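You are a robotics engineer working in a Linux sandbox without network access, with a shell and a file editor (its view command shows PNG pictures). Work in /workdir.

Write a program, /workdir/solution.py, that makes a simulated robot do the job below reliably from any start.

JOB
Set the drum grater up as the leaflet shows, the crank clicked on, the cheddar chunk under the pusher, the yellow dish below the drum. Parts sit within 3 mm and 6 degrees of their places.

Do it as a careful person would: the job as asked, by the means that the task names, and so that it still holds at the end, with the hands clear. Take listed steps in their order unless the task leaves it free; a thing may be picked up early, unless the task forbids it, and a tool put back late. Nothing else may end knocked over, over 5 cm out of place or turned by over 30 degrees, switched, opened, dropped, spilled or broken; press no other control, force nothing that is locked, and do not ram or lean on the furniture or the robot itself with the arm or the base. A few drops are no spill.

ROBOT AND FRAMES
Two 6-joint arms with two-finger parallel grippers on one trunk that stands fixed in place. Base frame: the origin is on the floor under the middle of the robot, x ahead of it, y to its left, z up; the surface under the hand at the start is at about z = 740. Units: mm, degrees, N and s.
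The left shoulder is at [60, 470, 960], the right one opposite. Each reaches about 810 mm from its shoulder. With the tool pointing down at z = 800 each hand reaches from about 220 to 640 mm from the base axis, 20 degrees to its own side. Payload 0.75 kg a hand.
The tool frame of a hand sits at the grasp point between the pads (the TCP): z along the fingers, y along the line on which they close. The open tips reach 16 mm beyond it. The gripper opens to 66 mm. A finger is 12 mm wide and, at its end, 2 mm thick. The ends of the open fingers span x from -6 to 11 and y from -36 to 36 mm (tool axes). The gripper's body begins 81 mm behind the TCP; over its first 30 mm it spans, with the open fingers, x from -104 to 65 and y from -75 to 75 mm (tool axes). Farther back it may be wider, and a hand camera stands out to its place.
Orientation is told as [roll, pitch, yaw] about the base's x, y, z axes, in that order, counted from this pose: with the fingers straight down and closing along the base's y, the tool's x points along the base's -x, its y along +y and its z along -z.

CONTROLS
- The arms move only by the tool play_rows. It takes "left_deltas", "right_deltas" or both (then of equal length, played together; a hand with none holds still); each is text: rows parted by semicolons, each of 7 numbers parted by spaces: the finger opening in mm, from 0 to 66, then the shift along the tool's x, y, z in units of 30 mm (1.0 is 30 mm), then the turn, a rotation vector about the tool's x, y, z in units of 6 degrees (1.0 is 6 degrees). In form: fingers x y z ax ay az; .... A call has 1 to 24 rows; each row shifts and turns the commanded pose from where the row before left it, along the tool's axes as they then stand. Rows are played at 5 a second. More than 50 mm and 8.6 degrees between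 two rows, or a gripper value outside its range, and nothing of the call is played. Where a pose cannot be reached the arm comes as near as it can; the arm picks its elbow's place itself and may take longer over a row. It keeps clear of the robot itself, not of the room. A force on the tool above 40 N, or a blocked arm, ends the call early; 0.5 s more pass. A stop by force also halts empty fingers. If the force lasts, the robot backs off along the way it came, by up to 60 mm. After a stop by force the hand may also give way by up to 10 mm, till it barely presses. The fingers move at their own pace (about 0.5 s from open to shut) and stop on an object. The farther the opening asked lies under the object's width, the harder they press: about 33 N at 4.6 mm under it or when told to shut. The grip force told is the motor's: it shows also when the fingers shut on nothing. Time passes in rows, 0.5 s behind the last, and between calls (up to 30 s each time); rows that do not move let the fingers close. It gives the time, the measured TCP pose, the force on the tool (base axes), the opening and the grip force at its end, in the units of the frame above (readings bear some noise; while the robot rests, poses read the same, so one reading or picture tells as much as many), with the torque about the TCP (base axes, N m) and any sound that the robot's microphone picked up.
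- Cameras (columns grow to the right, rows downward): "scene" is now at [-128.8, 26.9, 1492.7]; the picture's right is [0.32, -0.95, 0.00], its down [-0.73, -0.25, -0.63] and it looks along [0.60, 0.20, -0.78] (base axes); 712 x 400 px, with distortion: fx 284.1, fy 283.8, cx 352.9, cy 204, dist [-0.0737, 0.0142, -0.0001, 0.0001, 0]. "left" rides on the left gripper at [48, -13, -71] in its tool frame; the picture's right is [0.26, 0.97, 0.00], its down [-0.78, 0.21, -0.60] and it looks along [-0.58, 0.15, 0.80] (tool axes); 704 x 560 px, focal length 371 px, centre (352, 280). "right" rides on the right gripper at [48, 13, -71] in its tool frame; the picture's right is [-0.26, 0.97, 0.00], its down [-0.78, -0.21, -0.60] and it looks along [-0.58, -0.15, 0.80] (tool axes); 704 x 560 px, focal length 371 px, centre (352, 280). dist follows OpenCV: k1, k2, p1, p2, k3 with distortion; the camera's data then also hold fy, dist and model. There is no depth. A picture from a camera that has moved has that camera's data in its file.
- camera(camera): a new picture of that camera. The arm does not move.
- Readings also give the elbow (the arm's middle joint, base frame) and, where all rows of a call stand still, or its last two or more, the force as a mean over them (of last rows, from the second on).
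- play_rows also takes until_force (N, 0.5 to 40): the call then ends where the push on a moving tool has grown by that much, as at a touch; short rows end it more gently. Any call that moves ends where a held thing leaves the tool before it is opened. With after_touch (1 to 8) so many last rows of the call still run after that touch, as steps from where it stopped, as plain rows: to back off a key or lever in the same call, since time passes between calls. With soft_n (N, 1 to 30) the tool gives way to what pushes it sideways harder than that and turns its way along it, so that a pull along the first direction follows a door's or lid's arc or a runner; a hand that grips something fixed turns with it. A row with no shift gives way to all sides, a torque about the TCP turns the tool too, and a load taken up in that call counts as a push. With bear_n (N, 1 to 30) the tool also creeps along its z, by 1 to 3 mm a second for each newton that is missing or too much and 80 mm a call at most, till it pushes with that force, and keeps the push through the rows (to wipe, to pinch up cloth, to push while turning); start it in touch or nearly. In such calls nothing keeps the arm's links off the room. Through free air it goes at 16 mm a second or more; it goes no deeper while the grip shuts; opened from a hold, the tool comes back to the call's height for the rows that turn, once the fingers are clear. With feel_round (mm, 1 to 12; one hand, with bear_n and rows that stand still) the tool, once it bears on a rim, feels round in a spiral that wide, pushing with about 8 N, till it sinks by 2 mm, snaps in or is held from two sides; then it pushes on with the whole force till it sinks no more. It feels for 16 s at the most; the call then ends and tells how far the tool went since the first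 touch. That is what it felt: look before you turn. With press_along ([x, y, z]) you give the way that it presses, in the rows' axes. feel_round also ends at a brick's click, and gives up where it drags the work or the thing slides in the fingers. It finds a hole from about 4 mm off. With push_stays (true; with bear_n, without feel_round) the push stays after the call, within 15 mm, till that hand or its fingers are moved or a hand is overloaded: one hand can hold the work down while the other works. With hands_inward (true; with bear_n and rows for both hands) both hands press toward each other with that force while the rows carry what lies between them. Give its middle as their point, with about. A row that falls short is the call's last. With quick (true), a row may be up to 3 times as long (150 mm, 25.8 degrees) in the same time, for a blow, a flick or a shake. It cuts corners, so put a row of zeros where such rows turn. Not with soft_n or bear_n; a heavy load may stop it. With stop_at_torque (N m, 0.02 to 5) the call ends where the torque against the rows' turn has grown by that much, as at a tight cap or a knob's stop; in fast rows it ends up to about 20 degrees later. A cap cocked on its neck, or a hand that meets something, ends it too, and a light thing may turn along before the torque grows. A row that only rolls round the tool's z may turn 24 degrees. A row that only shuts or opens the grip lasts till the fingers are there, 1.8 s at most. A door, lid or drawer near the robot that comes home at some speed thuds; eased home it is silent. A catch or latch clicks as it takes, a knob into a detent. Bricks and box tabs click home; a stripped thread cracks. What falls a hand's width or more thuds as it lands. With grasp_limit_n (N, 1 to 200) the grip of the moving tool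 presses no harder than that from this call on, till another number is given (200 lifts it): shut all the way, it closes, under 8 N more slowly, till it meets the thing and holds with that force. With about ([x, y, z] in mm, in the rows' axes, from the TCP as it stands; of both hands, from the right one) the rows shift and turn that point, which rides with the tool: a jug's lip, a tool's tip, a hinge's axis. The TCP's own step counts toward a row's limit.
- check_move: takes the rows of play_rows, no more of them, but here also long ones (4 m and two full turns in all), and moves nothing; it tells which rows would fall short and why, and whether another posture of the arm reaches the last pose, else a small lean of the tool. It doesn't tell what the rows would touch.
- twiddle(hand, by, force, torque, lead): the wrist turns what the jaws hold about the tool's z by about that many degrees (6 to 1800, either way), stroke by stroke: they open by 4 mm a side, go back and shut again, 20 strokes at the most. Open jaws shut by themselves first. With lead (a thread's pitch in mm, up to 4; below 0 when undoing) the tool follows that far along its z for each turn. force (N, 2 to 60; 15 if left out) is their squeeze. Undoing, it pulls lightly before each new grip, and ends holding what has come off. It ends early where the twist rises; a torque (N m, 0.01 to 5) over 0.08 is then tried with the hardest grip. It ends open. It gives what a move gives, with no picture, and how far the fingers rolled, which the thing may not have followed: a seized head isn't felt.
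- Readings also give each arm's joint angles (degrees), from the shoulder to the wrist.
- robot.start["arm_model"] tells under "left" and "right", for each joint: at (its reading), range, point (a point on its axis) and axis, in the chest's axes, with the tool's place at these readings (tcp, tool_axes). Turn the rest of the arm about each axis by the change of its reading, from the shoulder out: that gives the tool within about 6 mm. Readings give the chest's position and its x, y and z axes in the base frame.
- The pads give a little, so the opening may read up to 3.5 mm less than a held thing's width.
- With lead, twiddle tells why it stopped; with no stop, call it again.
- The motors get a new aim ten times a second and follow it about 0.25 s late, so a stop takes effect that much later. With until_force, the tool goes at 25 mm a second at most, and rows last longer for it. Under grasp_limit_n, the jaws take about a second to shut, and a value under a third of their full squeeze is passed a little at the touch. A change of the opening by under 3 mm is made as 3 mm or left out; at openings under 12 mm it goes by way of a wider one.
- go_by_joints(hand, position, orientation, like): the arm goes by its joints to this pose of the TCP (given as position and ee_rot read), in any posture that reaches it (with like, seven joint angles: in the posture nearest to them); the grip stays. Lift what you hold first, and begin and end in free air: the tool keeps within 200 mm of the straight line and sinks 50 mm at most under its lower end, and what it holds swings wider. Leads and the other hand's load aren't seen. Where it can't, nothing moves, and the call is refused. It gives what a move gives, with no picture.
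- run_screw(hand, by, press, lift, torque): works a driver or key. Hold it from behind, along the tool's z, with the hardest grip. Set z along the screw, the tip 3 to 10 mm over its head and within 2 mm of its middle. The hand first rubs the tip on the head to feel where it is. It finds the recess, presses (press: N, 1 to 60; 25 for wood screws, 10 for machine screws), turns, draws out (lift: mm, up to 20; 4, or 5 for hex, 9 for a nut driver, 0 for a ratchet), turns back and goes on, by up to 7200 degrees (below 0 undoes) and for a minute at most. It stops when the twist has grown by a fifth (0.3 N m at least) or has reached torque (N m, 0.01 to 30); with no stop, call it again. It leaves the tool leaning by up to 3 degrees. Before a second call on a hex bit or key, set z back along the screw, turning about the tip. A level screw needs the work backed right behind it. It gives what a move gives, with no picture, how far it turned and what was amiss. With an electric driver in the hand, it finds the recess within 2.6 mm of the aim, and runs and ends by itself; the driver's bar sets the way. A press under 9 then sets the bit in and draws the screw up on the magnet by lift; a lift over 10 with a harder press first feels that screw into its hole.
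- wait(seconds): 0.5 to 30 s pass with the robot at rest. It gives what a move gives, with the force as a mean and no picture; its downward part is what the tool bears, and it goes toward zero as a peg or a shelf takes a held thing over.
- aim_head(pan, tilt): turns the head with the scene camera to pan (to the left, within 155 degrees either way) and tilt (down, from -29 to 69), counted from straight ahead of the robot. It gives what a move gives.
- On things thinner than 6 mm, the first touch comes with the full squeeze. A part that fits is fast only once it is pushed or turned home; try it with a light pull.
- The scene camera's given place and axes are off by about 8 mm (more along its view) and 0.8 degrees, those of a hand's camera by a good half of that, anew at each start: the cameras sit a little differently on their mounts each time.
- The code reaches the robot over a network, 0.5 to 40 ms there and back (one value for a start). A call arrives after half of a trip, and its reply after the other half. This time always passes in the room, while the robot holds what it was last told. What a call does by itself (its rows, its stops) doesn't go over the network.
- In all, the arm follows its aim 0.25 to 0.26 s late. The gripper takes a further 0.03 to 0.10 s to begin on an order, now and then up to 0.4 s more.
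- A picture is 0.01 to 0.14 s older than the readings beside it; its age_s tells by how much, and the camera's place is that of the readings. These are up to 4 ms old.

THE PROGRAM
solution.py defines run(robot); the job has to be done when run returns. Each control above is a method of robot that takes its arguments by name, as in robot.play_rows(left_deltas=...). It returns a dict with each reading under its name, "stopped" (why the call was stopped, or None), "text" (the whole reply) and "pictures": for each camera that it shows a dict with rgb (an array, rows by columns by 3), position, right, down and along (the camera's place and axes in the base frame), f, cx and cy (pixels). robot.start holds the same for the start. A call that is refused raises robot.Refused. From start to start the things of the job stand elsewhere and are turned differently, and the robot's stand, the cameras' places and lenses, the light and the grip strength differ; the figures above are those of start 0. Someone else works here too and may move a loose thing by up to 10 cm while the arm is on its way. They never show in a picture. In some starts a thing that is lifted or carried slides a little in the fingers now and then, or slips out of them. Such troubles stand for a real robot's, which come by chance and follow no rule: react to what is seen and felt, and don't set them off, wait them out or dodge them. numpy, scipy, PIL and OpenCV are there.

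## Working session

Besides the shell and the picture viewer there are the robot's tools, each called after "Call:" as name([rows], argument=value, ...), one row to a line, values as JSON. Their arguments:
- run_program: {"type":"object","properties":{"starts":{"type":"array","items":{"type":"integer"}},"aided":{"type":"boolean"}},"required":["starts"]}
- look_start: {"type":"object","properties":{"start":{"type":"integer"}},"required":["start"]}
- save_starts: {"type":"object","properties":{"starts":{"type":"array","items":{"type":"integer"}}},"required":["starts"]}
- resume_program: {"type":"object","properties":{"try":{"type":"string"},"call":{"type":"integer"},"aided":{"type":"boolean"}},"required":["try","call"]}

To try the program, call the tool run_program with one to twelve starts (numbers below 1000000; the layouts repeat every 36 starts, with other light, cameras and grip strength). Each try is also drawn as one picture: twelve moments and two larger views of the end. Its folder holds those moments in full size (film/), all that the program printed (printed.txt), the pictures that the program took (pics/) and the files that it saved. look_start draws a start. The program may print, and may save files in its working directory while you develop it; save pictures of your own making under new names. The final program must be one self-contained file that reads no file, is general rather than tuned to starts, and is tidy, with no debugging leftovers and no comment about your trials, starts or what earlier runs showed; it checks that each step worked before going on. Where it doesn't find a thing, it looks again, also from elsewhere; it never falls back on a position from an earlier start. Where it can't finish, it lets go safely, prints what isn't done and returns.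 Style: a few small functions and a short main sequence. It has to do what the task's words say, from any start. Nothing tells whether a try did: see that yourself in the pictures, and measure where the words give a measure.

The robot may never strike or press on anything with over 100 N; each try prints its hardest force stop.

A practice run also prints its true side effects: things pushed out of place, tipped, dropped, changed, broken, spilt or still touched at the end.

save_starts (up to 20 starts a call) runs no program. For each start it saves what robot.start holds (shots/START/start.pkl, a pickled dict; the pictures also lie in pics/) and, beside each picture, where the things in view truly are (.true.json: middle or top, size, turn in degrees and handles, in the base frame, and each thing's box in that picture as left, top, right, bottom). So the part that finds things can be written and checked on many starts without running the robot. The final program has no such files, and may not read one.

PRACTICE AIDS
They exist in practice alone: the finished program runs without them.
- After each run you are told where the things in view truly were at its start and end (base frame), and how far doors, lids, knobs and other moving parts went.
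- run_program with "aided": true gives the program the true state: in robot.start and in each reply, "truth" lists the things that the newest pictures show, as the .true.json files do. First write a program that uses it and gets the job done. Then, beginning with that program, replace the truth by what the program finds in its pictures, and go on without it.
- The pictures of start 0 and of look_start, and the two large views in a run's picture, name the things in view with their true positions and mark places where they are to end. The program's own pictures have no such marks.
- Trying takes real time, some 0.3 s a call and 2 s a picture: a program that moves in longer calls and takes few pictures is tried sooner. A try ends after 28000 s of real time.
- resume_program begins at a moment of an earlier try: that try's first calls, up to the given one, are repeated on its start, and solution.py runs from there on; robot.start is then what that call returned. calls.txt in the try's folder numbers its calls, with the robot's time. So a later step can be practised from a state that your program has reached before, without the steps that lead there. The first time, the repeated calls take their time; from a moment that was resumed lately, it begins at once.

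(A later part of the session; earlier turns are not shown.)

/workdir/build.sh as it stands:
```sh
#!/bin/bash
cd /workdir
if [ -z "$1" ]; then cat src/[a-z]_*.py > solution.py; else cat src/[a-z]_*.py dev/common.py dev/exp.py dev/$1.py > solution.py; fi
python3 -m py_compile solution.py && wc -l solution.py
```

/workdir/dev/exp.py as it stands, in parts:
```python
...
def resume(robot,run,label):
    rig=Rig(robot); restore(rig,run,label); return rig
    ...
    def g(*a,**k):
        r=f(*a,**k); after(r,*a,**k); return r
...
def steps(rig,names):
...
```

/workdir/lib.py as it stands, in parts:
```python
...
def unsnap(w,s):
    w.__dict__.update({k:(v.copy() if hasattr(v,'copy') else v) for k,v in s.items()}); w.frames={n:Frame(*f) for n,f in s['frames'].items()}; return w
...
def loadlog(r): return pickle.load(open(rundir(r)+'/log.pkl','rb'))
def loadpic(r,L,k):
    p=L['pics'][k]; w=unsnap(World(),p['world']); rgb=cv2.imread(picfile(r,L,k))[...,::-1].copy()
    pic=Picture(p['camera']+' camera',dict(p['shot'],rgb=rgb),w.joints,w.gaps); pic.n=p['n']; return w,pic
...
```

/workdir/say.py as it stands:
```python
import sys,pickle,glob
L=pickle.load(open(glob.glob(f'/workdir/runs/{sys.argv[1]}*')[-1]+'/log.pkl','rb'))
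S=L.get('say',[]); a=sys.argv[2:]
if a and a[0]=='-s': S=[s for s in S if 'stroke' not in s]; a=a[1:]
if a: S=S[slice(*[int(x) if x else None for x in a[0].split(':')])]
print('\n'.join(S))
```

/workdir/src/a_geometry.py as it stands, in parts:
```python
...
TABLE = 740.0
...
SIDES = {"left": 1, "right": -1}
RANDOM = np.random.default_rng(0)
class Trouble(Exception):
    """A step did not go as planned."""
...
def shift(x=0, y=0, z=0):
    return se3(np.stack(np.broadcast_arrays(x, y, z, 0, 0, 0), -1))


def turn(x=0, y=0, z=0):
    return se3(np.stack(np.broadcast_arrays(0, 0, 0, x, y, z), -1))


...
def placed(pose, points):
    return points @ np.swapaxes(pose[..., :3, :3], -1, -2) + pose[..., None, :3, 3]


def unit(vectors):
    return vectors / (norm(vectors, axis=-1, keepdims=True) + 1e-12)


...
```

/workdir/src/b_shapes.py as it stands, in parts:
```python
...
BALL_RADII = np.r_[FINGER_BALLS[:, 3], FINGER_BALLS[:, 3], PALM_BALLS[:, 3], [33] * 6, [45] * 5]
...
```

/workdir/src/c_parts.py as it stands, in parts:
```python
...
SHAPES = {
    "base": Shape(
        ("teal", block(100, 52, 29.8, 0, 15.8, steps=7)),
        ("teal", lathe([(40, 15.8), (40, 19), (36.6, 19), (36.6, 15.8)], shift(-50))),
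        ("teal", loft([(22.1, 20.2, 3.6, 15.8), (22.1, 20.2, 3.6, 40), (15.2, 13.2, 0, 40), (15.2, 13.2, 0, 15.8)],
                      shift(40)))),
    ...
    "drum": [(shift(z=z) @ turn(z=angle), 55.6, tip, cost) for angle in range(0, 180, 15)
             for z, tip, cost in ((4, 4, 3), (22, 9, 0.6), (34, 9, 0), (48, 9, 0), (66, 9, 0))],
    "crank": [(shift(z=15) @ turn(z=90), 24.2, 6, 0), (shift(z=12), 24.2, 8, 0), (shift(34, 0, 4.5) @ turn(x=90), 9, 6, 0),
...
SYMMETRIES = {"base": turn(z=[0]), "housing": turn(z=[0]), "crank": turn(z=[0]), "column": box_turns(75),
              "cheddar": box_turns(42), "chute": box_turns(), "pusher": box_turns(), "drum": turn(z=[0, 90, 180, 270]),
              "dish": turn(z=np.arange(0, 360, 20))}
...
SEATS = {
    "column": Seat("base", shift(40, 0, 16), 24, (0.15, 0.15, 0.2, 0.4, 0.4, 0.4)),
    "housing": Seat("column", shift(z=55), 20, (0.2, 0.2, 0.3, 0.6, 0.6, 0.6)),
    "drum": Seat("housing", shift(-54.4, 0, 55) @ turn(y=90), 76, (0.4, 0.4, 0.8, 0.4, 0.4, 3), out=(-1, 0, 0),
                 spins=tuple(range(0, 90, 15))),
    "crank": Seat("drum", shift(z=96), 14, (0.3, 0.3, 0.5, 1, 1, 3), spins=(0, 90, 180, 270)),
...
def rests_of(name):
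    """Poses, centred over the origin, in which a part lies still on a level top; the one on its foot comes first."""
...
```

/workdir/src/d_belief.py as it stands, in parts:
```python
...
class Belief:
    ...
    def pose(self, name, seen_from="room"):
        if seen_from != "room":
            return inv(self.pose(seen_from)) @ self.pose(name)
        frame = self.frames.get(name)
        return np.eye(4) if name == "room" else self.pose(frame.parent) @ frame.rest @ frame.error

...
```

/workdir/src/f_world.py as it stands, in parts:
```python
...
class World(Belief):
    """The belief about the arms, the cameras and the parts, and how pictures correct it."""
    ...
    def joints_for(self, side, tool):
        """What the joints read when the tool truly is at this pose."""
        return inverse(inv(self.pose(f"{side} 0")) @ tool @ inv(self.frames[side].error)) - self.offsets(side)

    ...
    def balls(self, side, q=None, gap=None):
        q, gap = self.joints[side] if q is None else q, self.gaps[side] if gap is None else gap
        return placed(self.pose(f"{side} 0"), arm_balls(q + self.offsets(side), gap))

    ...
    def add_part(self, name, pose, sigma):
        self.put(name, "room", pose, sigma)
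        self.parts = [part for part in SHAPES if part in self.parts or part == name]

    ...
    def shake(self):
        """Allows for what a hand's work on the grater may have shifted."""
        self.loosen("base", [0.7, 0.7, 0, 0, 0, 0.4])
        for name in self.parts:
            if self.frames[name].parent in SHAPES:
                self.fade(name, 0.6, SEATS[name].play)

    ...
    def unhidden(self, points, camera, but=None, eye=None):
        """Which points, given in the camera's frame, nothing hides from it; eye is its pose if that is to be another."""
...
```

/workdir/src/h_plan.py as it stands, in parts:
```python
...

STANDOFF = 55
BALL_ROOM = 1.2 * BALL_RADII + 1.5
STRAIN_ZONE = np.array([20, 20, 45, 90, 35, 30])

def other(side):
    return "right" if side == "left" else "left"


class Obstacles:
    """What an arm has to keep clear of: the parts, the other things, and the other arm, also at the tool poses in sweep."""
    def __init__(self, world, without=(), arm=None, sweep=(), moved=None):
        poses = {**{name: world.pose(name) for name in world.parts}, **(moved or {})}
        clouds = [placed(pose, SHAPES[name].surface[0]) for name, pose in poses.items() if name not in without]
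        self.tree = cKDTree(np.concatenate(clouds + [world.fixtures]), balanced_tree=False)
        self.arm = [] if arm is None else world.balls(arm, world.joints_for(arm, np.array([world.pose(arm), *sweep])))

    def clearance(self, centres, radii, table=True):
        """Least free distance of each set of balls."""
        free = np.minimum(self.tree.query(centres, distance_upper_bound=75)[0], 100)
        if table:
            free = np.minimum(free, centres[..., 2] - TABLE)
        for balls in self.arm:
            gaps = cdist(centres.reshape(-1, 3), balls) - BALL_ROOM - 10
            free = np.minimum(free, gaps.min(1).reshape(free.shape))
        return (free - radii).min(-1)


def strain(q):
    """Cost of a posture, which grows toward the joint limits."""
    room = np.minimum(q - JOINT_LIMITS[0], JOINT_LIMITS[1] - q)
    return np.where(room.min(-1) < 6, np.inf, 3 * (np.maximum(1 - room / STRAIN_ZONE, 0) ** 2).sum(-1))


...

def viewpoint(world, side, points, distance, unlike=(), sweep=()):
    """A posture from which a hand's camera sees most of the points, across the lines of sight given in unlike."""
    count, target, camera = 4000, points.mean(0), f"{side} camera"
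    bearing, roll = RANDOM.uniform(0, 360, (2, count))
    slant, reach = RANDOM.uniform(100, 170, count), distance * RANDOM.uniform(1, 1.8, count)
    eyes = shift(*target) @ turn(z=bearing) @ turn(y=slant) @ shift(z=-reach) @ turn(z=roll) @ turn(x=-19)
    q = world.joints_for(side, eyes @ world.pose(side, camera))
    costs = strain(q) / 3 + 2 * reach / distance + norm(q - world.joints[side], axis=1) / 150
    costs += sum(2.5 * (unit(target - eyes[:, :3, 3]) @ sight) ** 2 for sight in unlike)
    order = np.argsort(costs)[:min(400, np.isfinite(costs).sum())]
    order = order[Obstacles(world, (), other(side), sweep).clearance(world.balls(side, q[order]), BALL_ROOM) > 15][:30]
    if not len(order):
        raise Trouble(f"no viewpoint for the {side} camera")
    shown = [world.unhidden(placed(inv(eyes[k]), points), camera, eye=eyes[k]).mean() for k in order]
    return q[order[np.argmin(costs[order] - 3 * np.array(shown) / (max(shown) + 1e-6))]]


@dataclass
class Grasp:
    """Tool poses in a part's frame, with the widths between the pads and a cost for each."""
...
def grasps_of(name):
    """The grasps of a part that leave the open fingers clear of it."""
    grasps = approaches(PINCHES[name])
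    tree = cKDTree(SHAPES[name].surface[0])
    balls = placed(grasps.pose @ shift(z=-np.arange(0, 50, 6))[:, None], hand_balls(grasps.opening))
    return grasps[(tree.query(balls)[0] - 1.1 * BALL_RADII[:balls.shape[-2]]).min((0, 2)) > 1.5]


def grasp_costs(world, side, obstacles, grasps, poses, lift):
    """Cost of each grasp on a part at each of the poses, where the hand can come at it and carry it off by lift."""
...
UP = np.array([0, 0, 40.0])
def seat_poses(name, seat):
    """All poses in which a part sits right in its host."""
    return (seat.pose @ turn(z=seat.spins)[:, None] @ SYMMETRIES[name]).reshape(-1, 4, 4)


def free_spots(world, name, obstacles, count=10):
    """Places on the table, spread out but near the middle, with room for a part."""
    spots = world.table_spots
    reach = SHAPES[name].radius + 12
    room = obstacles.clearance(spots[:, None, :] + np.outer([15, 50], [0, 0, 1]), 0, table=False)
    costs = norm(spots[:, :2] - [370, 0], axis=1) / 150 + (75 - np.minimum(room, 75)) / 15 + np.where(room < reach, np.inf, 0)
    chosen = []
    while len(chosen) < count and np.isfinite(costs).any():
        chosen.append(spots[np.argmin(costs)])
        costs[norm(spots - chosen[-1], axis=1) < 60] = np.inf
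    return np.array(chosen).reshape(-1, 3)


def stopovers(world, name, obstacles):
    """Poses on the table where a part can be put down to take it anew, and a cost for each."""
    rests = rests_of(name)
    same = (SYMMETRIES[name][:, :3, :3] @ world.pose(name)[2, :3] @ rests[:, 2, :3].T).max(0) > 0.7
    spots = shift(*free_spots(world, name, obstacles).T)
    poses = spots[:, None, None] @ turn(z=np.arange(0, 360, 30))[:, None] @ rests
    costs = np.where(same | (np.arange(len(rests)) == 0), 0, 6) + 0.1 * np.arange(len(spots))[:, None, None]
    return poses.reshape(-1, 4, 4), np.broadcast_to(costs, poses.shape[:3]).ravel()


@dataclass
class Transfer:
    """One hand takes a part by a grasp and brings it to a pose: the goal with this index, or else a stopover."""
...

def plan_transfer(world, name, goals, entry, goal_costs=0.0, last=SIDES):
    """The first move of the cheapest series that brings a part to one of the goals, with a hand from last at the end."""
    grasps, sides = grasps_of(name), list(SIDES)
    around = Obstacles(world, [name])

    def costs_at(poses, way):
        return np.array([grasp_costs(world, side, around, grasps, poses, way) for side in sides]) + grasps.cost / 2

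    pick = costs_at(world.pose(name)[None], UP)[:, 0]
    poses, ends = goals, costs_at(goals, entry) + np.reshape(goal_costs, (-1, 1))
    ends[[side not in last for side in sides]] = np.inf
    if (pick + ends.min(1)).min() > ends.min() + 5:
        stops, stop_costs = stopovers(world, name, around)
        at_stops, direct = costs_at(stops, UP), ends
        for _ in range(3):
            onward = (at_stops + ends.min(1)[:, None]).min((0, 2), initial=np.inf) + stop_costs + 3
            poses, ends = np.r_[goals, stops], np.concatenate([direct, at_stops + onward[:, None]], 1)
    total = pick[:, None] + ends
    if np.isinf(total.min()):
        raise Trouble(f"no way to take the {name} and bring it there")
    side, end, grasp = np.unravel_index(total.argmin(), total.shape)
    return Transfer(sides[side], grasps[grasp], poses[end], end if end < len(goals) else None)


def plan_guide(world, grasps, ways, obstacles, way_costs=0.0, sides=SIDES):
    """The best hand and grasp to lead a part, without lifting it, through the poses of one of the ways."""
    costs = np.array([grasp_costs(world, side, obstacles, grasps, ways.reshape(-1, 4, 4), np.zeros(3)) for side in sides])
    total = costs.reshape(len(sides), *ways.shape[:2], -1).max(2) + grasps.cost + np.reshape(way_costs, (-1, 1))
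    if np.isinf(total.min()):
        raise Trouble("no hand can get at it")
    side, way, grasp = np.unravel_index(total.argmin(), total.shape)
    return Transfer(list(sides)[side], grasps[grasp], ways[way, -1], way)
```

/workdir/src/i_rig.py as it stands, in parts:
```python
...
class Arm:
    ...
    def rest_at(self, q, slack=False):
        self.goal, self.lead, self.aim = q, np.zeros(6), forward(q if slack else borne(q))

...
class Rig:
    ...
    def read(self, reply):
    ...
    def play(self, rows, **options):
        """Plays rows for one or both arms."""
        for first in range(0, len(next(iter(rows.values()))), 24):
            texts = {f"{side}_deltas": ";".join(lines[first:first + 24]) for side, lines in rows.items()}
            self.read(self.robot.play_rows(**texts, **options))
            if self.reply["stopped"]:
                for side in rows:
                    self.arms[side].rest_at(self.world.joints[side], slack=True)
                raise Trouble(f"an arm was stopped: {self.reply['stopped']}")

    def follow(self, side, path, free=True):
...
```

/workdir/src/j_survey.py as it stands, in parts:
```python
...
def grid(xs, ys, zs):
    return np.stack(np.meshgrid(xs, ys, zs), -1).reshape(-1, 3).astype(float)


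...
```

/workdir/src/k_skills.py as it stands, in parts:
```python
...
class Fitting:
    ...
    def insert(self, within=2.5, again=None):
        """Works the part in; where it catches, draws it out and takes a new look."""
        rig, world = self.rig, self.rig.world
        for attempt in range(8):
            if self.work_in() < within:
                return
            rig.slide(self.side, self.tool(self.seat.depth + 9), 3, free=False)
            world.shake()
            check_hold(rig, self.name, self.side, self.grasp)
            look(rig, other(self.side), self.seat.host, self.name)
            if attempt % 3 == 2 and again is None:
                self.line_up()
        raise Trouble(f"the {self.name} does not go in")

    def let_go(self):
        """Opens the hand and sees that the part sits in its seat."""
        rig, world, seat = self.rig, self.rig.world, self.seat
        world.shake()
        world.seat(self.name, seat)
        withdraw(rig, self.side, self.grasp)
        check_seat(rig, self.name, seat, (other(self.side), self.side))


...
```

View /workdir/v/a.png

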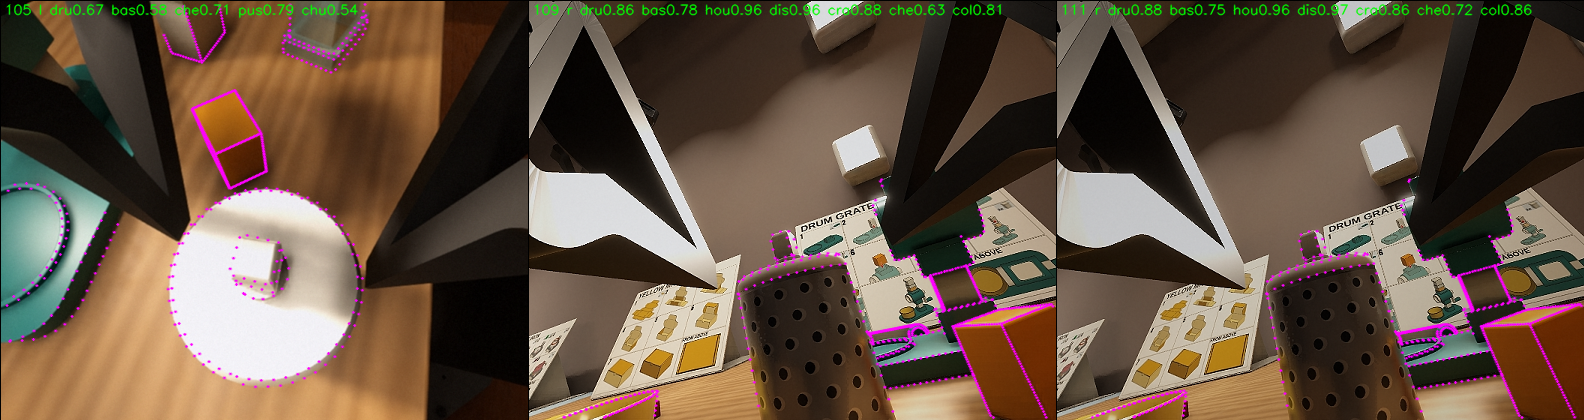

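```bash
cd /workdir && python3 -c "
from lib import *
L=loadlog('016_start51')
for n,name,kw,r in L['calls']:
    if n in (107,108,110): print(n,[l for l in r['text'].split('\n') if not l.startswith(('left','right_f','right_w','right_g','chest','head','t:'))], list(r)[-8:])
w,p=loadpic('015_start51',loadlog('015_start51'),2)
cv2.imwrite('v/a.png',p.rgb[...,::-1]); print(p.size,p.f,p.centre); print(w.pose('scene camera'))
"
```

```text
107 ['right_position: [292.9, 30.4, 848.5]', 'right_ee_rot: [12.8, -74.0, 11.2]', 'right_joint angles: [82.2, 42.0, 0.0, 101.3, -107.1, 58.4, 147.2]', 'right_elbow: [93.1, -227.1, 1142.8]', "right joints allow a turn about the tool's z of: [20.0, -20.0]"] ['right_grip_force', 'right_joint angles', 'right_elbow', "right joints allow a turn about the tool's z of", 'chest position', 'chest axes', 'head pan, tilt', 'truth']
108 ['right_position: [293.0, 30.5, 833.7]', 'right_ee_rot: [13.4, -73.9, 10.7]', 'right_joint angles: [82.1, 44.2, 0.0, 100.7, -108.4, 58.7, 149.3]', 'right_elbow: [95.0, -219.9, 1133.0]', "right hand out of reach, approached as far as the arm can: row 1 (row 1: the arm would meet the robot's body; short by 15.0 mm and 0.0 degrees)", "right joints allow a turn about the tool's z of: [20.0, -10.0]"] ['right_joint angles', 'right_elbow', 'right hand out of reach, approached as far as the arm can', "right joints allow a turn about the tool's z of", 'chest position', 'chest axes', 'head pan, tilt', 'truth']
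110 ['right_position: [293.0, 30.6, 833.7]', 'right_ee_rot: [13.5, -73.9, 10.7]', 'right_joint angles: [82.1, 44.3, 0.0, 100.7, -108.4, 58.7, 149.3]', 'right_elbow: [95.0, -219.9, 1133.0]', "right hand out of reach, approached as far as the arm can: row 1 (row 1: the arm would meet the robot's body; short by 14.0 mm and 0.0 degrees)", "right joints allow a turn about the tool's z of: [20.0, -10.0]"] ['right_joint angles', 'right_elbow', 'right hand out of reach, approached as far as the arm can', "right joints allow a turn about the tool's z of", 'chest position', 'chest axes', 'head pan, tilt', 'truth']
[1068  600] 493.04999999999995 [528.6  305.25]
[[   0.07   -0.76    0.64 -123.4 ]
 [  -1.     -0.05    0.04    5.8 ]
 [  -0.     -0.64   -0.77 1494.2 ]
 [   0.      0.      0.      1.  ]]
```

View /workdir/v/a.png

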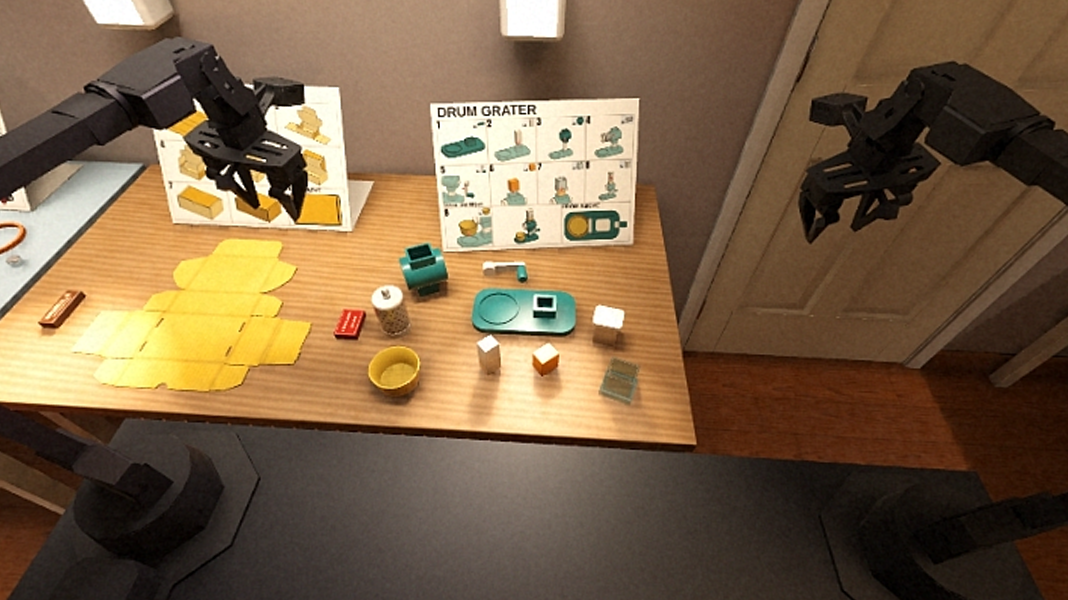

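```bash
cd /workdir && python3 -c "
from lib import *
w,p=loadpic('015_start51',loadlog('015_start51'),2); C=w.pose('scene camera')
for z in (820,833):
  for u in ((125,418),(550,445),(975,472)):
    d=C[:3,:3]@np.r_[(np.array(u)-p.centre)/p.f,1]; print(z,C[:3,3]+d*(z-C[2,3])/d[2])
L=loadlog('016_start51'); w,p=loadpic('016_start51',L,len(L['pics'])-1)
B=w.balls('right'); 
for b,r in zip(B[32:],BALL_RADII[32:]): print(b,r, np.hypot(max(b[0]-170,0),max(b[2]-833,0))-r)
"
```

```text
820 [180.12 633.05 820.  ]
820 [181.47  -4.02 820.  ]
820 [ 182.72 -595.4   820.  ]
833 [174.27 620.96 833.  ]
833 [175.59  -3.83 833.  ]
833 [ 176.81 -583.81  833.  ]
[217.41 -46.98 861.51] 25.0 30.318998020358762
[203.53 -22.66 861.63] 25.0 19.085590763473107
[189.65   1.66 861.74] 25.0 9.81547694412751
[175.77  25.98 861.86] 25.0 4.426619031489107
[161.89  50.29 861.97] 25.0 3.9697518557998137
[162.86 -13.67 870.19] 36.0 1.1872234897441558
[133.56 -30.44 879.43] 36.0 10.425897963513762
[104.26 -47.2  888.66] 36.0 19.664572437283482
[187.59   0.1  943.31] 35.0 76.70241658166383
[173.26  -7.94 913.59] 27.0 53.656909036381265
[192.87 -10.09 812.75] 21.0 1.8707397967527868
[180.98  10.75 812.85] 21.0 -10.024785894224038
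[  86.01 -218.54 1134.24] 33.0 268.2434781519812
[  89.05 -189.99 1093.31] 33.0 227.31366053286501
[  92.09 -161.43 1052.38] 33.0 186.3838429137486
[  95.13 -132.87 1011.45] 33.0 145.4540252946324
[  98.18 -104.32  970.52] 33.0 104.5242076755161
[101.22 -75.76 929.59] 33.0 63.59439005639979
[  60.97 -428.8  1002.61] 45.0 124.60502295090066
[  65.85 -388.66 1044.18] 45.0 166.18094846513281
[  70.73 -348.51 1085.76] 45.0 207.75687397936485
[  75.62 -308.37 1127.33] 45.0 249.33279949359712
[  80.5  -268.22 1168.91] 45.0 290.90872500782916
```

```bash
cd /workdir && python3 - <<'E'
s=open('src/h_plan.py').read()
s=s.replace('''        if table:
            free = np.minimum(free, centres[..., 2] - TABLE)
''','''        if table:
            deck = norm(np.maximum(centres[..., ::2] - DECK_EDGE, 0), axis=-1)
            free = np.min([free, deck, centres[..., 2] - TABLE], 0)
''').replace('''STANDOFF = 55
''','''STANDOFF = 55
DECK_EDGE = np.array([182, 838])
''')
open('src/h_plan.py','w').write(s)
s=open('src/i_rig.py').read()
s=s.replace('''            if self.reply["stopped"]:
                for side in rows:
                    self.arms[side].rest_at(self.world.joints[side], slack=True)
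                raise Trouble(f"an arm was stopped: {self.reply['stopped']}")
''','''            if self.reply["stopped"] or "out of reach" in self.reply["text"]:
                for side in rows:
                    self.arms[side].rest_at(self.world.joints[side], slack=bool(self.reply["stopped"]))
                raise Trouble(self.reply["stopped"] or "a pose is out of reach")
''')
open('src/i_rig.py','w').write(s)
E
cat > t.py <<'E'
from lib import *
L=loadlog('016_start51'); m=L['marks'][-1]; w=unsnap(World(),m['world']); w.fixtures=m['fixtures']
def tiltof(M): return np.degrees(np.arccos(-M[2,2])).round()
for eng in (22,29,36):
    seat=replace(SEATS["drum"], pose=shift(eng-76) @ SEATS["drum"].pose, depth=eng)
    H=w.pose('housing'); g=grasps_of('drum'); ob=Obstacles(w,['drum']); t=time.time()
    for h in SIDES:
        c=grasp_costs(w,h,ob,g,H@seat_poses('drum',seat)[:1],H[:3,:3]@seat.entry)[0]; p=grasp_costs(w,h,ob,g,w.pose('drum')[None],UP)[0]
        tl=np.degrees(np.arccos(-g.pose[:,2,2])).round(); z=placed(g.pose,np.array([[3,0,7.]]))[:,0,2].round()
        print(eng,h,{(int(a),int(b)):(c[(tl==a)&(z==b)].min().round(1).item(),p[(tl==a)&(z==b)].min().round(1).item()) for a,b in sorted(set(zip(tl,z))) if np.isfinite(c[(tl==a)&(z==b)].min()) and a<100})
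    T=plan_transfer(w,'drum',H@seat_poses('drum',seat),H[:3,:3]@seat.entry); print(T.side,T.goal,tiltof(w.pose('drum')@T.grasp.pose),T.pose[:3,3],time.time()-t)
E
python3 t.py
```

```text
22 left {(60, 34): (2.9, 0.0)}
22 right {(60, 7): (1.0, inf), (60, 22): (2.1, inf), (60, 34): (2.8, inf), (75, 5): (0.0, inf), (75, 22): (0.0, inf), (75, 34): (0.0, inf), (75, 48): (0.4, inf), (90, 4): (0.0, inf), (90, 22): (0.0, inf), (90, 34): (0.0, inf), (90, 48): (0.1, inf)}
left None 45.0 [294.07  31.49 767.67] 43.19719386100769
29 left {(60, 34): (2.9, 0.0)}
29 right {(60, 7): (1.2, inf), (60, 22): (2.4, inf), (60, 34): (3.4, inf), (75, 5): (0.0, inf), (75, 22): (0.0, inf), (75, 34): (0.0, inf), (75, 48): (0.9, inf), (90, 4): (0.0, inf), (90, 22): (0.0, inf), (90, 34): (0.0, inf), (90, 48): (0.6, inf)}
left None 45.0 [294.07  31.49 767.67] 43.014556884765625
36 left {}
36 right {(60, 7): (1.4, inf), (60, 22): (2.9, inf), (75, 5): (0.0, inf), (75, 22): (0.0, inf), (75, 34): (0.4, inf), (90, 4): (0.0, inf), (90, 22): (0.0, inf), (90, 34): (0.1, inf)}
left None 45.0 [294.07  31.49 767.67] 37.87045955657959
```

```bash
cd /workdir && python3 - <<'E'
s=open('src/h_plan.py').read()
s=s.replace('''            free = np.min([free, deck, centres[..., 2] - TABLE], 0)
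''','''            free = np.min([free, deck, centres[..., 2] - TABLE + 0.14 * radii], 0)
''')
i=s.index('def plan_transfer'); j=s.index('def plan_guide')
s=s[:i]+'''def plan_transfer(world, name, goals, entry, goal_costs=0.0, last=SIDES):
    """The first move of the cheapest series that brings a part to one of the goals, with a hand from last at the end."""
    grasps, sides = grasps_of(name), list(SIDES)
    around = Obstacles(world, [name])

    def costs_at(poses, way):
        return np.array([grasp_costs(world, side, around, grasps, poses, way) for side in sides]) + grasps.cost / 2

    pick = costs_at(world.pose(name)[None], UP)[:, 0]
    poses, ends = goals, costs_at(goals, entry) + np.reshape(goal_costs, (-1, 1))
    ends[[side not in last for side in sides]] = np.inf
    if (pick + ends.min(1)).min() > ends.min() + 5:
        luck = RANDOM.uniform(0, 3, pick.shape[1])
        some = np.unique([np.argsort(cost + luck)[:70] for cost in (pick.min(0), ends.min((0, 1)), grasps.cost)])
        grasps, pick, direct = grasps[some], pick[:, some], ends[..., some]
        stops, stop_costs = stopovers(world, name, around)
        at_stops, ends = costs_at(stops, UP), direct
        for _ in range(3):
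            onward = (at_stops + ends.min(1)[:, None]).min((0, 2), initial=np.inf) + stop_costs + 3
            poses, ends = np.r_[goals, stops], np.concatenate([direct, at_stops + onward[:, None]], 1)
    total = pick[:, None] + ends
    if np.isinf(total.min()):
        raise Trouble(f"no way to take the {name} and bring it there")
    side, end, grasp = np.unravel_index(total.argmin(), total.shape)
    return Transfer(sides[side], grasps[grasp], poses[end], end if end < len(goals) else None)


'''+s[j:]
s=s.replace('''    rests = rests_of(name)
    same =''','''    rests = rests_of(name)[:1 if name == "drum" else None]
    same =''')
open('src/h_plan.py','w').write(s)
s=open('src/c_parts.py').read()
s=s.replace("((4, 4, 3), (22, 9, 0.6), (34, 9, 0), (48, 9, 0), (66, 9, 0))","((4, 4, 3), (22, 9, 0.6), (34, 9, 0), (42, 9, 0), (50, 9, 0), (66, 9, 0))")
open('src/c_parts.py','w').write(s)
E
cat > t.py <<'E'
from lib import *
L=loadlog('016_start51'); m=L['marks'][-1]; w=unsnap(World(),m['world']); w.fixtures=m['fixtures']
def tiltof(M): return np.degrees(np.arccos(-M[2,2])).round()
for eng in (24,29):
    seat=replace(SEATS["drum"], pose=shift(eng-76) @ SEATS["drum"].pose, depth=eng)
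    H=w.pose('housing'); g=grasps_of('drum'); ob=Obstacles(w,['drum']); t=time.time()
    for h in SIDES:
        c=grasp_costs(w,h,ob,g,H@seat_poses('drum',seat)[:1],H[:3,:3]@seat.entry)[0]; p=grasp_costs(w,h,ob,g,w.pose('drum')[None],UP)[0]
        tl=np.degrees(np.arccos(-g.pose[:,2,2])).round()*np.sign(g.pose[:,2,0]); z=placed(g.pose,np.array([[3,0,7.]]))[:,0,2].round()
        print(eng,h,{(int(a),int(b)):(c[(tl==a)&(z==b)].min().round(1).item(),p[(tl==a)&(z==b)].min().round(1).item()) for a,b in sorted(set(zip(tl,z))) if np.isfinite(min(c[(tl==a)&(z==b)].min(),p[(tl==a)&(z==b)].min())) and 50<abs(a)<80 and b>20})
    t=time.time(); T=plan_transfer(w,'drum',H@seat_poses('drum',seat),H[:3,:3]@seat.entry); print(T.side,T.goal,tiltof(w.pose('drum')@T.grasp.pose),T.pose[:3,3],time.time()-t)
E
python3 t.py
```

```text
24 left {(-75, 42): (inf, 1.2), (-75, 50): (inf, 0.3), (-75, 66): (inf, 0.1), (-60, 22): (inf, 0.1), (-60, 34): (inf, 0.0), (-60, 42): (inf, 0.0), (-60, 50): (inf, 0.0), (-60, 66): (inf, 0.0), (60, 34): (2.9, inf), (60, 42): (2.6, inf), (60, 50): (inf, 0.1), (60, 66): (inf, 0.0)}
24 right {(-75, 22): (0.0, inf), (-75, 34): (0.0, inf), (-75, 42): (0.1, inf), (-75, 50): (0.6, inf), (60, 22): (2.2, inf), (60, 34): (2.9, inf), (75, 22): (0.3, inf), (75, 34): (0.3, inf), (75, 42): (0.4, inf), (75, 50): (0.7, inf)}Traceback (most recent call last):
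  File "/workdir/t.py", line 11, in <module>
    t=time.time(); T=plan_transfer(w,'drum',H@seat_poses('drum',seat),H[:3,:3]@seat.entry); print(T.side,T.goal,tiltof(w.pose('drum')@T.grasp.pose),T.pose[:3,3],time.time()-t)
                     ~~~~~~~~~~~~~^^^^^^^^^^^^^^^^^^^^^^^^^^^^^^^^^^^^^^^^^^^^^^^^^^^^^^^^
  File "/workdir/src/h_plan.py", line 211, in plan_transfer
    raise Trouble(f"no way to take the {name} and bring it there")
lib.Trouble: no way to take the drum and bring it there
```

```bash
cd /workdir && cat > t.py <<'E'
from lib import *
L=loadlog('016_start51'); m=L['marks'][-1]; w=unsnap(World(),m['world']); w.fixtures=m['fixtures']
eng=24
seat=replace(SEATS["drum"], pose=shift(eng-76) @ SEATS["drum"].pose, depth=eng)
H=w.pose('housing'); g=grasps_of('drum'); ob=Obstacles(w,['drum'])
tl=np.degrees(np.arccos(-g.pose[:,2,2])).round()*np.sign(g.pose[:,2,0]); z=placed(g.pose,np.array([[3,0,7.]]))[:,0,2].round()
for T in H@seat.pose@g.pose[(tl==-75)&(z==42)]:
    if T[2,2]<0.1:
        q=w.joints_for('left',T); print(T[:3,2],T[:3,0],q.round(),strain(q).round(1),ob.clearance(w.balls('left',q,66)[:-5],BALL_ROOM[:-5]).round(1))
E
python3 t.py
```

```text
[ 0.01 -0.26 -0.97] [ 0.02 -0.97  0.26] [ -48.   69.   12.  -11.   87. -142.] inf -12.9
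[-0.24 -0.26 -0.93] [ 0.09 -0.97  0.25] [ -44.   70.   12.  -22.   97. -143.] inf -15.8
[-0.48 -0.27 -0.84] [ 0.15 -0.96  0.22] [ -42.   72.   12.  -34.  105. -146.] inf -15.5
[-0.68 -0.27 -0.69] [ 0.2  -0.96  0.18] [ -39.   75.   12.  -45.  112. -150.] inf -15.8
[-0.83 -0.28 -0.49] [ 0.25 -0.96  0.13] [ -38.   78.   12.  -58.  119. -156.] inf -19.4
[-0.93 -0.28 -0.25] [ 0.27 -0.96  0.06] [ -37.   82.   12.  -71.  123. -164.] inf -16.2
[-0.96 -0.28 -0.  ] [ 0.28 -0.96 -0.  ] [ -37.   85.   12.  -86.  126. -173.] inf -15.9
[ 0.97 -0.24  0.  ] [-0.24 -0.97 -0.  ] [-64.  63.  64. 115.  60. 134.] inf 0.3
[ 0.94 -0.24 -0.25] [-0.23 -0.97  0.06] [-63.  57.  66.  98.  48. 144.] 0.9 6.2
[ 0.84 -0.24 -0.48] [-0.2  -0.97  0.13] [-62.  53.  63.  73.  41. 163.] 1.8 7.5
[ 0.69 -0.24 -0.68] [-0.16 -0.97  0.18] [ -59.   53.   55.   43.   42. -172.] inf 7.7
[ 0.49 -0.24 -0.84] [-0.11 -0.97  0.22] [ -55.   57.   40.   18.   55. -152.] 1.8 6.2
[ 0.26 -0.25 -0.93] [-0.05 -0.97  0.25] [ -51.   69.   12.    2.   78. -143.] inf -4.0
```

```bash
cd /workdir && python3 - <<'E'
s=open('src/k_skills.py').read()
s=s.replace('''        rig, world, seat = self.rig, self.rig.world, self.seat
        world.shake()
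''','''        rig, world = self.rig, self.rig.world
        seat = self.seat if len(self.seat.spins) > 1 else SEATS[self.name]
        world.shake()
''')
open('src/k_skills.py','w').write(s)
E
cat > dev/e4.py <<'E'
def dev(robot):
    rig=resume(robot,'015_start51','column'); rig.world.seat('column',SEATS['column'])
    steps(rig,'housing drum pushed crank')
E
./build.sh e4
```

```text
1456 solution.py
```

Call:
resume_program(try="015_start51", call=52, aided=true)

```text
start 51: the program ran to its end; ended at 301 s after 77 calls; force stops 0; side effects: gr drum is still touched; picture: runs/017_start51/film.png
truly, at the start (base frame, mm): grater base middle [488.0, 40.0, 760.0], turned -89.0 degrees; grater column middle [361.0, 92.0, 777.0], turned 131.0 degrees; grater housing middle [546.0, 244.0, 790.0], turned 116.0 degrees; shredding drum middle [441.0, 283.0, 795.0], turned -107.0 degrees; cheddar chunk middle [370.0, -7.0, 761.0], turned -49.0 degrees; feed chute middle [331.0, -136.0, 770.0], turned -110.0 degrees; food pusher middle [440.0, -116.0, 773.0], turned -102.0 degrees; yellow dish middle [324.0, 251.0, 761.0], turned -103.0 degrees; grater crank middle [588.0, 86.0, 752.0], turned -81.0 degrees; cinnamon tin middle [435.0, 370.0, 748.0], turned 0.0 degrees; yellow mailer right inner wall middle [391.0, 477.0, 741.0], turned to 0.0 degrees (shut 90.0, open 0.0); yellow mailer right wall top middle [391.0, 509.0, 741.0], turned to 0.0 degrees (shut 90.0, open 0.0); yellow mailer right outer wall middle [391.0, 542.0, 741.0], turned to -0.0 degrees (shut 90.0, open 0.0); yellow mailer right front ear middle [308.0, 551.0, 741.0], turned to -0.0 degrees (shut 90.0, open 0.0); yellow mailer right back ear middle [473.0, 551.0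, 741.0], turned to 0.0 degrees (shut 90.0, open 0.0)
truly, at the end (base frame, mm): grater base middle [488.0, 40.0, 760.0], turned -89.0 degrees; grater column middle [488.0, 0.0, 793.0], turned 91.0 degrees; grater housing middle [488.0, 0.0, 861.0], turned -90.0 degrees; shredding drum middle [490.0, 85.0, 866.0], turned 0.0 degrees; cheddar chunk middle [370.0, -7.0, 761.0], turned -49.0 degrees; feed chute middle [331.0, -136.0, 770.0], turned -110.0 degrees; food pusher middle [440.0, -116.0, 773.0], turned -102.0 degrees; yellow dish middle [324.0, 251.0, 761.0], turned -103.0 degrees; grater crank middle [588.0, 86.0, 752.0], turned -81.0 degrees; leaflet middle [771.0, 33.0, 873.0], turned -83.0 degrees; cinnamon tin middle [430.0, 356.0, 748.0], turned -15.0 degrees; yellow mailer right inner wall middle [391.0, 477.0, 741.0], turned to 0.0 degrees (shut 90.0, open 0.0); yellow mailer right wall top middle [391.0, 509.0, 741.0], turned to 0.0 degrees (shut 90.0, open 0.0)
truly, parts that move: yellow mailer right inner wall turns from 90 (shut) to 0 (open) degrees: 0 at the start, 0 to 0 on the way, 0 at the end; yellow mailer right wall top turns from 90 (shut) to 0 (open) degrees: 0 at the start, 0 to 0 on the way, 0 at the end; yellow mailer right outer wall turns from 90 (shut) to 0 (open) degrees: -0 at the start, -0 to -0 on the way, -0 at the end; yellow mailer right front ear turns from 90 (shut) to 0 (open) degrees: -0 at the start, -0 to -0 on the way, -0 at the end; yellow mailer right back ear turns from 90 (shut) to 0 (open) degrees: 0 at the start, 0 to 0 on the way, 0 at the end; yellow mailer right lid wing turns from 90 (shut) to 0 (open) degrees: 0 at the start, 0 to 0 on the way, 0 at the end
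the housing is not where it was
[109 t=229] housing
Traceback (most recent call last):
  File "solution.py", line 1408, in run
    try: dev(spy)
         ~~~^^^^^
  File "solution.py", line 1456, in dev
    steps(rig,'housing drum pushed crank')
    ~~~~~^^^^^^^^^^^^^^^^^^^^^^^^^^^^^^^^^
  File "solution.py", line 1449, in steps
    try: S.get(n,lambda: fit(rig,n))(); break
         ~~~~~~~~~~~~~~~~~~~~~~~~~~~^^
  File "solution.py", line 1446, in <lambda>
    S={'drum':lambda: fit(rig,'drum',DRUM_BEGUN),'pushed':lambda: push_drum(rig),'crank':lambda: click_crank(rig),'turned':lambda: turn_crank(rig)}
                      ~~~^^^^^^^^^^^^^^^^^^^^^^^
  File "solution.py", line 1305, in fit
    fitting.line_up()
    ~~~~~~~~~~~~~~~^^
  File "solution.py", line 1432, in g
    r=f(*a,**k); after(r,*a,**k); return r
  File "solution.py", line 1230, in line_up
    watch(rig, other(self.side), points, *names, unlike=[sight(rig.world, self.side, points)],
    ~~~~~^^^^^^^^^^^^^^^^^^^^^^^^^^^^^^^^^^^^^^^^^^^^^^^^^^^^^^^^^^^^^^^^^^^^^^^^^^^^^^^^^^^^^
  File "solution.py", line 1110, in watch
    rig.travel(side, viewpoint(rig.world, side, points, 150, unlike, sweep))
                     ~~~~~~~~~^^^^^^^^^^^^^^^^^^^^^^^^^^^^^^^^^^^^^^^^^^^^^
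  File "solution.py", line 825, in viewpoint
    raise Trouble(f"no viewpoint for the {side} camera")
<run_path>.Trouble: no viewpoint for the right camera
```

```bash
cd /workdir && python3 say.py 017
```

```text
plan housing left None tilt 15.0 15.0 w 41.6 4.7 0.0 99.0
the housing is not where it was
plan housing left None tilt 30.0 30.0 w 41.6 6.1 0.0 97.6
 [72] hold housing 41.5 q0.89 -0.7 0.0 0.2 -0.3 -0.0 -0.3
 [76] hold housing 41.5 q0.92 -0.4 -0.0 -0.2 -0.4 -0.4 -0.4
plan housing left 0 tilt 45.0 45.0 w 41.6 -7.1 -0.0 95.8
 [93] hold housing 41.5 q0.94 0.6 -0.0 -0.8 0.3 -0.0 0.0
 [95] hold housing 41.5 q0.88 -1.2 -0.2 1.0 0.1 0.1 0.3
 [99] lined 0.9 -1.5 28.3 0.1 -0.1 -0.5 sd 0.7 0.4 0.3 0.4 0.4 0.4
  [101] stroke 17.1 F0: 0.8 -1.8 18.7 -0.2 0.1 -0.1 | -2.0 0.6 0.1
  [102] stroke 13.7 F0: 0.7 -2.4 15.2 -0.1 0.1 -0.3 | -8.9 6.6 -2.7
  [103] stroke 10.2 F0: 0.4 -1.5 9.3 -0.2 0.2 0.0 | 0.3 -1.4 -1.8
  [104] stroke 4.3 F0: 0.5 -2.3 4.5 -0.2 0.2 -0.3 | -5.4 4.8 -1.3
  [105] stroke -0.5 F0: 0.6 -1.2 0.7 -0.1 0.1 -0.1 | -10.3 8.2 -1.4
 [109] seated housing 0.1 0.0 -0.2 0.2 0.1 -0.5
plan drum left 12 tilt 75.0 47.0 w 55.6 -6.0 0.0 46.7
 [121] hold drum 54.8 q0.87 0.4 0.0 0.3 0.0 0.4 -0.2
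 [124] hold drum 54.8 q0.77 0.5 0.0 0.3 0.1 0.4 -0.1
```

```bash
cd /workdir && python3 - <<'E'
s=open('src/h_plan.py').read()
i=s.index('def viewpoint'); j=s.index('@dataclass\nclass Grasp')
s=s[:i]+'''def viewpoint(world, side, points, distance, unlike=(), sweep=()):
    """A posture from which a hand's camera sees most of the points, across the lines of sight given in unlike."""
    count, target, camera = 6000, points.mean(0), f"{side} camera"
    bearing, roll = RANDOM.uniform(0, 360, (2, count))
    slant, reach = RANDOM.uniform(100, 170, count), distance * 2.4 ** RANDOM.uniform(0, 1, count)
    eyes = shift(*target) @ turn(z=bearing) @ turn(y=slant) @ shift(z=-reach) @ turn(z=roll) @ turn(x=-19)
    q = world.joints_for(side, eyes @ world.pose(side, camera))
    costs = strain(q) / 3 + 2 * reach / distance + norm(q - world.joints[side], axis=1) / 150
    costs += sum(2.5 * (unit(target - eyes[:, :3, 3]) @ sight) ** 2 for sight in unlike)
    order = np.argsort(costs)[:min(1200, np.isfinite(costs).sum())]
    order = order[Obstacles(world, (), other(side), sweep).clearance(world.balls(side, q[order]), BALL_ROOM) > 12][:40]
    if not len(order):
        raise Trouble(f"no viewpoint for the {side} camera")
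    shown = [world.unhidden(placed(inv(eyes[k]), points), camera, eye=eyes[k]).mean() for k in order]
    return q[order[np.argmin(costs[order] - 3 * np.array(shown) / (max(shown) + 1e-6))]]


'''+s[j:]
open('src/h_plan.py','w').write(s)
E
cat > dev/e4.py <<'E'
def dev(robot):
    rig=resume(robot,'017_start51','housing')
    rig.world.fixtures=np.r_[rig.world.fixtures,grid(np.arange(404,470,6),np.arange(349,395,6),757)]
    steps(rig,'drum pushed crank')
E
./build.sh e4
```

```text
1457 solution.py
```

Call:
resume_program(try="017_start51", call=109)

```text
start 51: the program ran to its end; ended at 229 s after 0 calls; force stops 0; side effects: none; picture: runs/018_start51/film.png
truly, at the start (base frame, mm): grater base middle [488.0, 40.0, 760.0], turned -89.0 degrees; grater column middle [361.0, 92.0, 777.0], turned 131.0 degrees; grater housing middle [546.0, 244.0, 790.0], turned 116.0 degrees; shredding drum middle [441.0, 283.0, 795.0], turned -107.0 degrees; cheddar chunk middle [370.0, -7.0, 761.0], turned -49.0 degrees; feed chute middle [331.0, -136.0, 770.0], turned -110.0 degrees; food pusher middle [440.0, -116.0, 773.0], turned -102.0 degrees; yellow dish middle [324.0, 251.0, 761.0], turned -103.0 degrees; grater crank middle [588.0, 86.0, 752.0], turned -81.0 degrees; cinnamon tin middle [435.0, 370.0, 748.0], turned 0.0 degrees; yellow mailer right inner wall middle [391.0, 477.0, 741.0], turned to 0.0 degrees (shut 90.0, open 0.0); yellow mailer right wall top middle [391.0, 509.0, 741.0], turned to 0.0 degrees (shut 90.0, open 0.0); yellow mailer right outer wall middle [391.0, 542.0, 741.0], turned to -0.0 degrees (shut 90.0, open 0.0); yellow mailer right front ear middle [308.0, 551.0, 741.0], turned to -0.0 degrees (shut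 90.0, open 0.0); yellow mailer right back ear middle [473.0, 551.0, 741.0], turned to 0.0 degrees (shut 90.0, open 0.0)
truly, at the end (base frame, mm): grater base middle [488.0, 40.0, 760.0], turned -89.0 degrees; grater column middle [488.0, 0.0, 793.0], turned 91.0 degrees; grater housing middle [489.0, 0.0, 861.0], turned -89.0 degrees; shredding drum middle [441.0, 283.0, 795.0], turned -107.0 degrees; cheddar chunk middle [370.0, -7.0, 761.0], turned -49.0 degrees; feed chute middle [331.0, -136.0, 770.0], turned -110.0 degrees; food pusher middle [440.0, -116.0, 773.0], turned -102.0 degrees; yellow dish middle [324.0, 251.0, 761.0], turned -103.0 degrees; grater crank middle [588.0, 86.0, 752.0], turned -81.0 degrees; leaflet middle [771.0, 33.0, 873.0], turned -83.0 degrees; cinnamon tin middle [435.0, 370.0, 748.0], turned 0.0 degrees
truly, parts that move: yellow mailer right inner wall turns from 90 (shut) to 0 (open) degrees: 0 at the start, 0 to 0 on the way, 0 at the end; yellow mailer right wall top turns from 90 (shut) to 0 (open) degrees: 0 at the start, 0 to 0 on the way, 0 at the end; yellow mailer right outer wall turns from 90 (shut) to 0 (open) degrees: -0 at the start, -0 to -0 on the way, -0 at the end; yellow mailer right front ear turns from 90 (shut) to 0 (open) degrees: -0 at the start, -0 to -0 on the way, -0 at the end; yellow mailer right back ear turns from 90 (shut) to 0 (open) degrees: 0 at the start, 0 to 0 on the way, 0 at the end; yellow mailer right lid wing turns from 90 (shut) to 0 (open) degrees: 0 at the start, 0 to 0 on the way, 0 at the end
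Traceback (most recent call last):
  File "solution.py", line 1408, in run
    try: dev(spy)
         ~~~^^^^^
  File "solution.py", line 1457, in dev
    steps(rig,'drum pushed crank')
    ~~~~~^^^^^^^^^^^^^^^^^^^^^^^^^
  File "solution.py", line 1449, in steps
    try: S.get(n,lambda: fit(rig,n))(); break
         ~~~~~~~~~~~~~~~~~~~~~~~~~~~^^
  File "solution.py", line 1446, in <lambda>
    S={'drum':lambda: fit(rig,'drum',DRUM_BEGUN),'pushed':lambda: push_drum(rig),'crank':lambda: click_crank(rig),'turned':lambda: turn_crank(rig)}
                      ~~~^^^^^^^^^^^^^^^^^^^^^^^
  File "solution.py", line 1304, in fit
    fitting = fetch(rig, name, seat or SEATS[name])
  File "solution.py", line 1192, in fetch
    move = plan_transfer(world, name, host @ poses, host[:3, :3] @ seat.entry, costs, last)
  File "solution.py", line 1432, in g
    r=f(*a,**k); after(r,*a,**k); return r
  File "solution.py", line 943, in plan_transfer
    raise Trouble(f"no way to take the {name} and bring it there")
<run_path>.Trouble: no way to take the drum and bring it there
```

```bash
cd /workdir && python3 say.py 018
```

```text
(no output)
```

```bash
cd /workdir && python3 - <<'E'
s=open('src/h_plan.py').read()
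i=s.index('def stopovers'); j=s.index('@dataclass\nclass Transfer')
s=s[:i]+'''def stopovers(world, name, obstacles):
    """Poses on the table where a part can be put down to take it anew, and a cost for each."""
    rests = (rests_of(name)[:, None] @ SYMMETRIES[name]).reshape(-1, 4, 4)
    rests = rests[np.sort(np.unique(rests[:, 2, :3].round(1) + 0, axis=0, return_index=True)[1])]
    same = rests[:, 2, :3] @ world.pose(name)[2, :3] > 0.7
    spots = shift(*free_spots(world, name, obstacles).T)
    poses = spots[:, None, None] @ turn(z=np.arange(0, 360, 30))[:, None] @ rests
    costs = np.where(same | (rests[:, 2, 2] > 0.99), 0, 3) + 0.1 * np.arange(len(spots))[:, None, None]
    return poses.reshape(-1, 4, 4), np.broadcast_to(costs, poses.shape[:3]).ravel()


'''+s[j:]
s=s.replace("def free_spots(world, name, obstacles, count=10):","def free_spots(world, name, obstacles, count=8):")
open('src/h_plan.py','w').write(s)
E
cat > t.py <<'E'
from lib import *
for n in SHAPES: print(n,[r[2,:3].round(2).tolist() for r in rests_of(n)])
L=loadlog('017_start51'); m=L['marks'][-1]; w=unsnap(World(),m['world']); w.fixtures=np.r_[m['fixtures'],grid(np.arange(404,470,6),np.arange(349,395,6),757)]
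def tiltof(M): return np.degrees(np.arccos(-M[2,2])).round()
seat=replace(SEATS["drum"], pose=shift(29-76) @ SEATS["drum"].pose, depth=29); H=w.pose('housing')
for k in range(2):
    t=time.time(); T=plan_transfer(w,'drum',H@seat_poses('drum',seat),H[:3,:3]@seat.entry); print(T.side,T.goal,tiltof(w.pose('drum')@T.grasp.pose),tiltof(T.pose@T.grasp.pose),T.grasp.pose[:3,3],T.pose[:3,3],T.pose[:3,2],time.time()-t)
    w.add_part('drum',T.pose,[1]*6)
E
python3 t.py
```

```text
base [[0.0, 0.0, 1.0], [0.19, 0.0, -0.98]]
housing [[0.0, 0.0, 1.0], [-1.0, 0.0, 0.0], [1.0, 0.0, 0.0], [-0.0, 0.0, -1.0], [0.0, 0.96, 0.26], [0.0, -0.96, 0.26]]
dish [[0.0, 0.0, 1.0], [-0.0, 0.0, -1.0], [-0.46, 0.86, 0.2]]
drum [[0.0, 0.0, 1.0], [-0.63, 0.77, 0.0]]
crank [[0.0, 0.0, 1.0], [-0.05, -1.0, 0.05], [-0.05, 1.0, 0.05], [0.35, 0.0, -0.94]]
cheddar [[0.0, 0.0, 1.0], [0.0, 1.0, 0.0], [1.0, 0.0, 0.0]]
pusher [[0.0, 0.0, 1.0], [0.0, -0.99, 0.11], [-0.0, 0.0, -1.0], [0.99, 0.0, 0.1]]
column [[0.0, 0.0, 1.0], [0.0, 1.0, 0.0], [-1.0, 0.0, 0.0]]
chute [[0.0, 0.0, 1.0], [0.0, -1.0, -0.08], [-1.0, 0.0, -0.08], [-0.0, 0.0, -1.0]]
left None 15.0 15.0 [ 4.71  0.   39.99] [320.  80. 740.] [0. 0. 1.] 36.18342709541321
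left 6 75.0 47.0 [ 5.18  2.99 46.71] [488.42 101.13 865.92] [ 0. -1. -0.] 29.732515335083008
```

```bash
cd /workdir && uptime && python3 -m cProfile -s tottime t.py | sed -n '10,34p' | cut -c1-150
```

```text
 22:57:10 up  3:09,  0 users,  load average: 0.69, 0.39, 0.24
left None 15.0 15.0 [ 4.71  0.   39.99] [320.  80. 740.] [0. 0. 1.] 36.47152924537659
left 6 75.0 47.0 [ 5.18  2.99 46.71] [488.42 101.13 865.92] [ 0. -1. -0.] 28.527338981628418
         928271 function calls (913517 primitive calls) in 66.178 seconds

   Ordered by: internal time

   ncalls  tottime  percall  cumtime  percall filename:lineno(function)
       41   61.449    1.499   61.618    1.503 h_plan.py:22(clearance)
        1    1.850    1.850    1.942    1.942 h_plan.py:121(grasps_of)
       13    0.293    0.023    0.293    0.023 {method 'argsort' of 'numpy.ndarray' objects}
     1799    0.283    0.000    0.287    0.000 a_geometry.py:58(placed)
    10103    0.280    0.000    0.280    0.000 {method 'reduce' of 'numpy.ufunc' objects}
     1156    0.240    0.000    0.305    0.000 a_geometry.py:28(se3)
       10    0.229    0.023    0.496    0.050 a_geometry.py:111(inverse)
       10    0.134    0.013    0.635    0.063 f_world.py:34(joints_for)
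       40    0.123    0.003    0.253    0.006 a_geometry.py:99(link_poses)
       10    0.071    0.007   63.035    6.304 h_plan.py:130(grasp_costs)
       41    0.065    0.002    0.068    0.002 b_shapes.py:83(hand_balls)
        9    0.058    0.006    0.688    0.076 c_parts.py:97(rests_of)
        9    0.057    0.006    0.547    0.061 b_shapes.py:51(surface)
       40    0.057    0.001    0.130    0.003 a_geometry.py:94(joint_steps)
      264    0.053    0.000    0.053    0.000 {method 'repeat' of 'numpy.ndarray' objects}
    64/61    0.039    0.001    0.042    0.001 {built-in method _imp.create_dynamic}
      363    0.037    0.000    0.037    0.000 {built-in method marshal.loads}
     2499    0.035    0.000    0.049    0.000 _index_tricks_impl.py:344(__getitem__)
```

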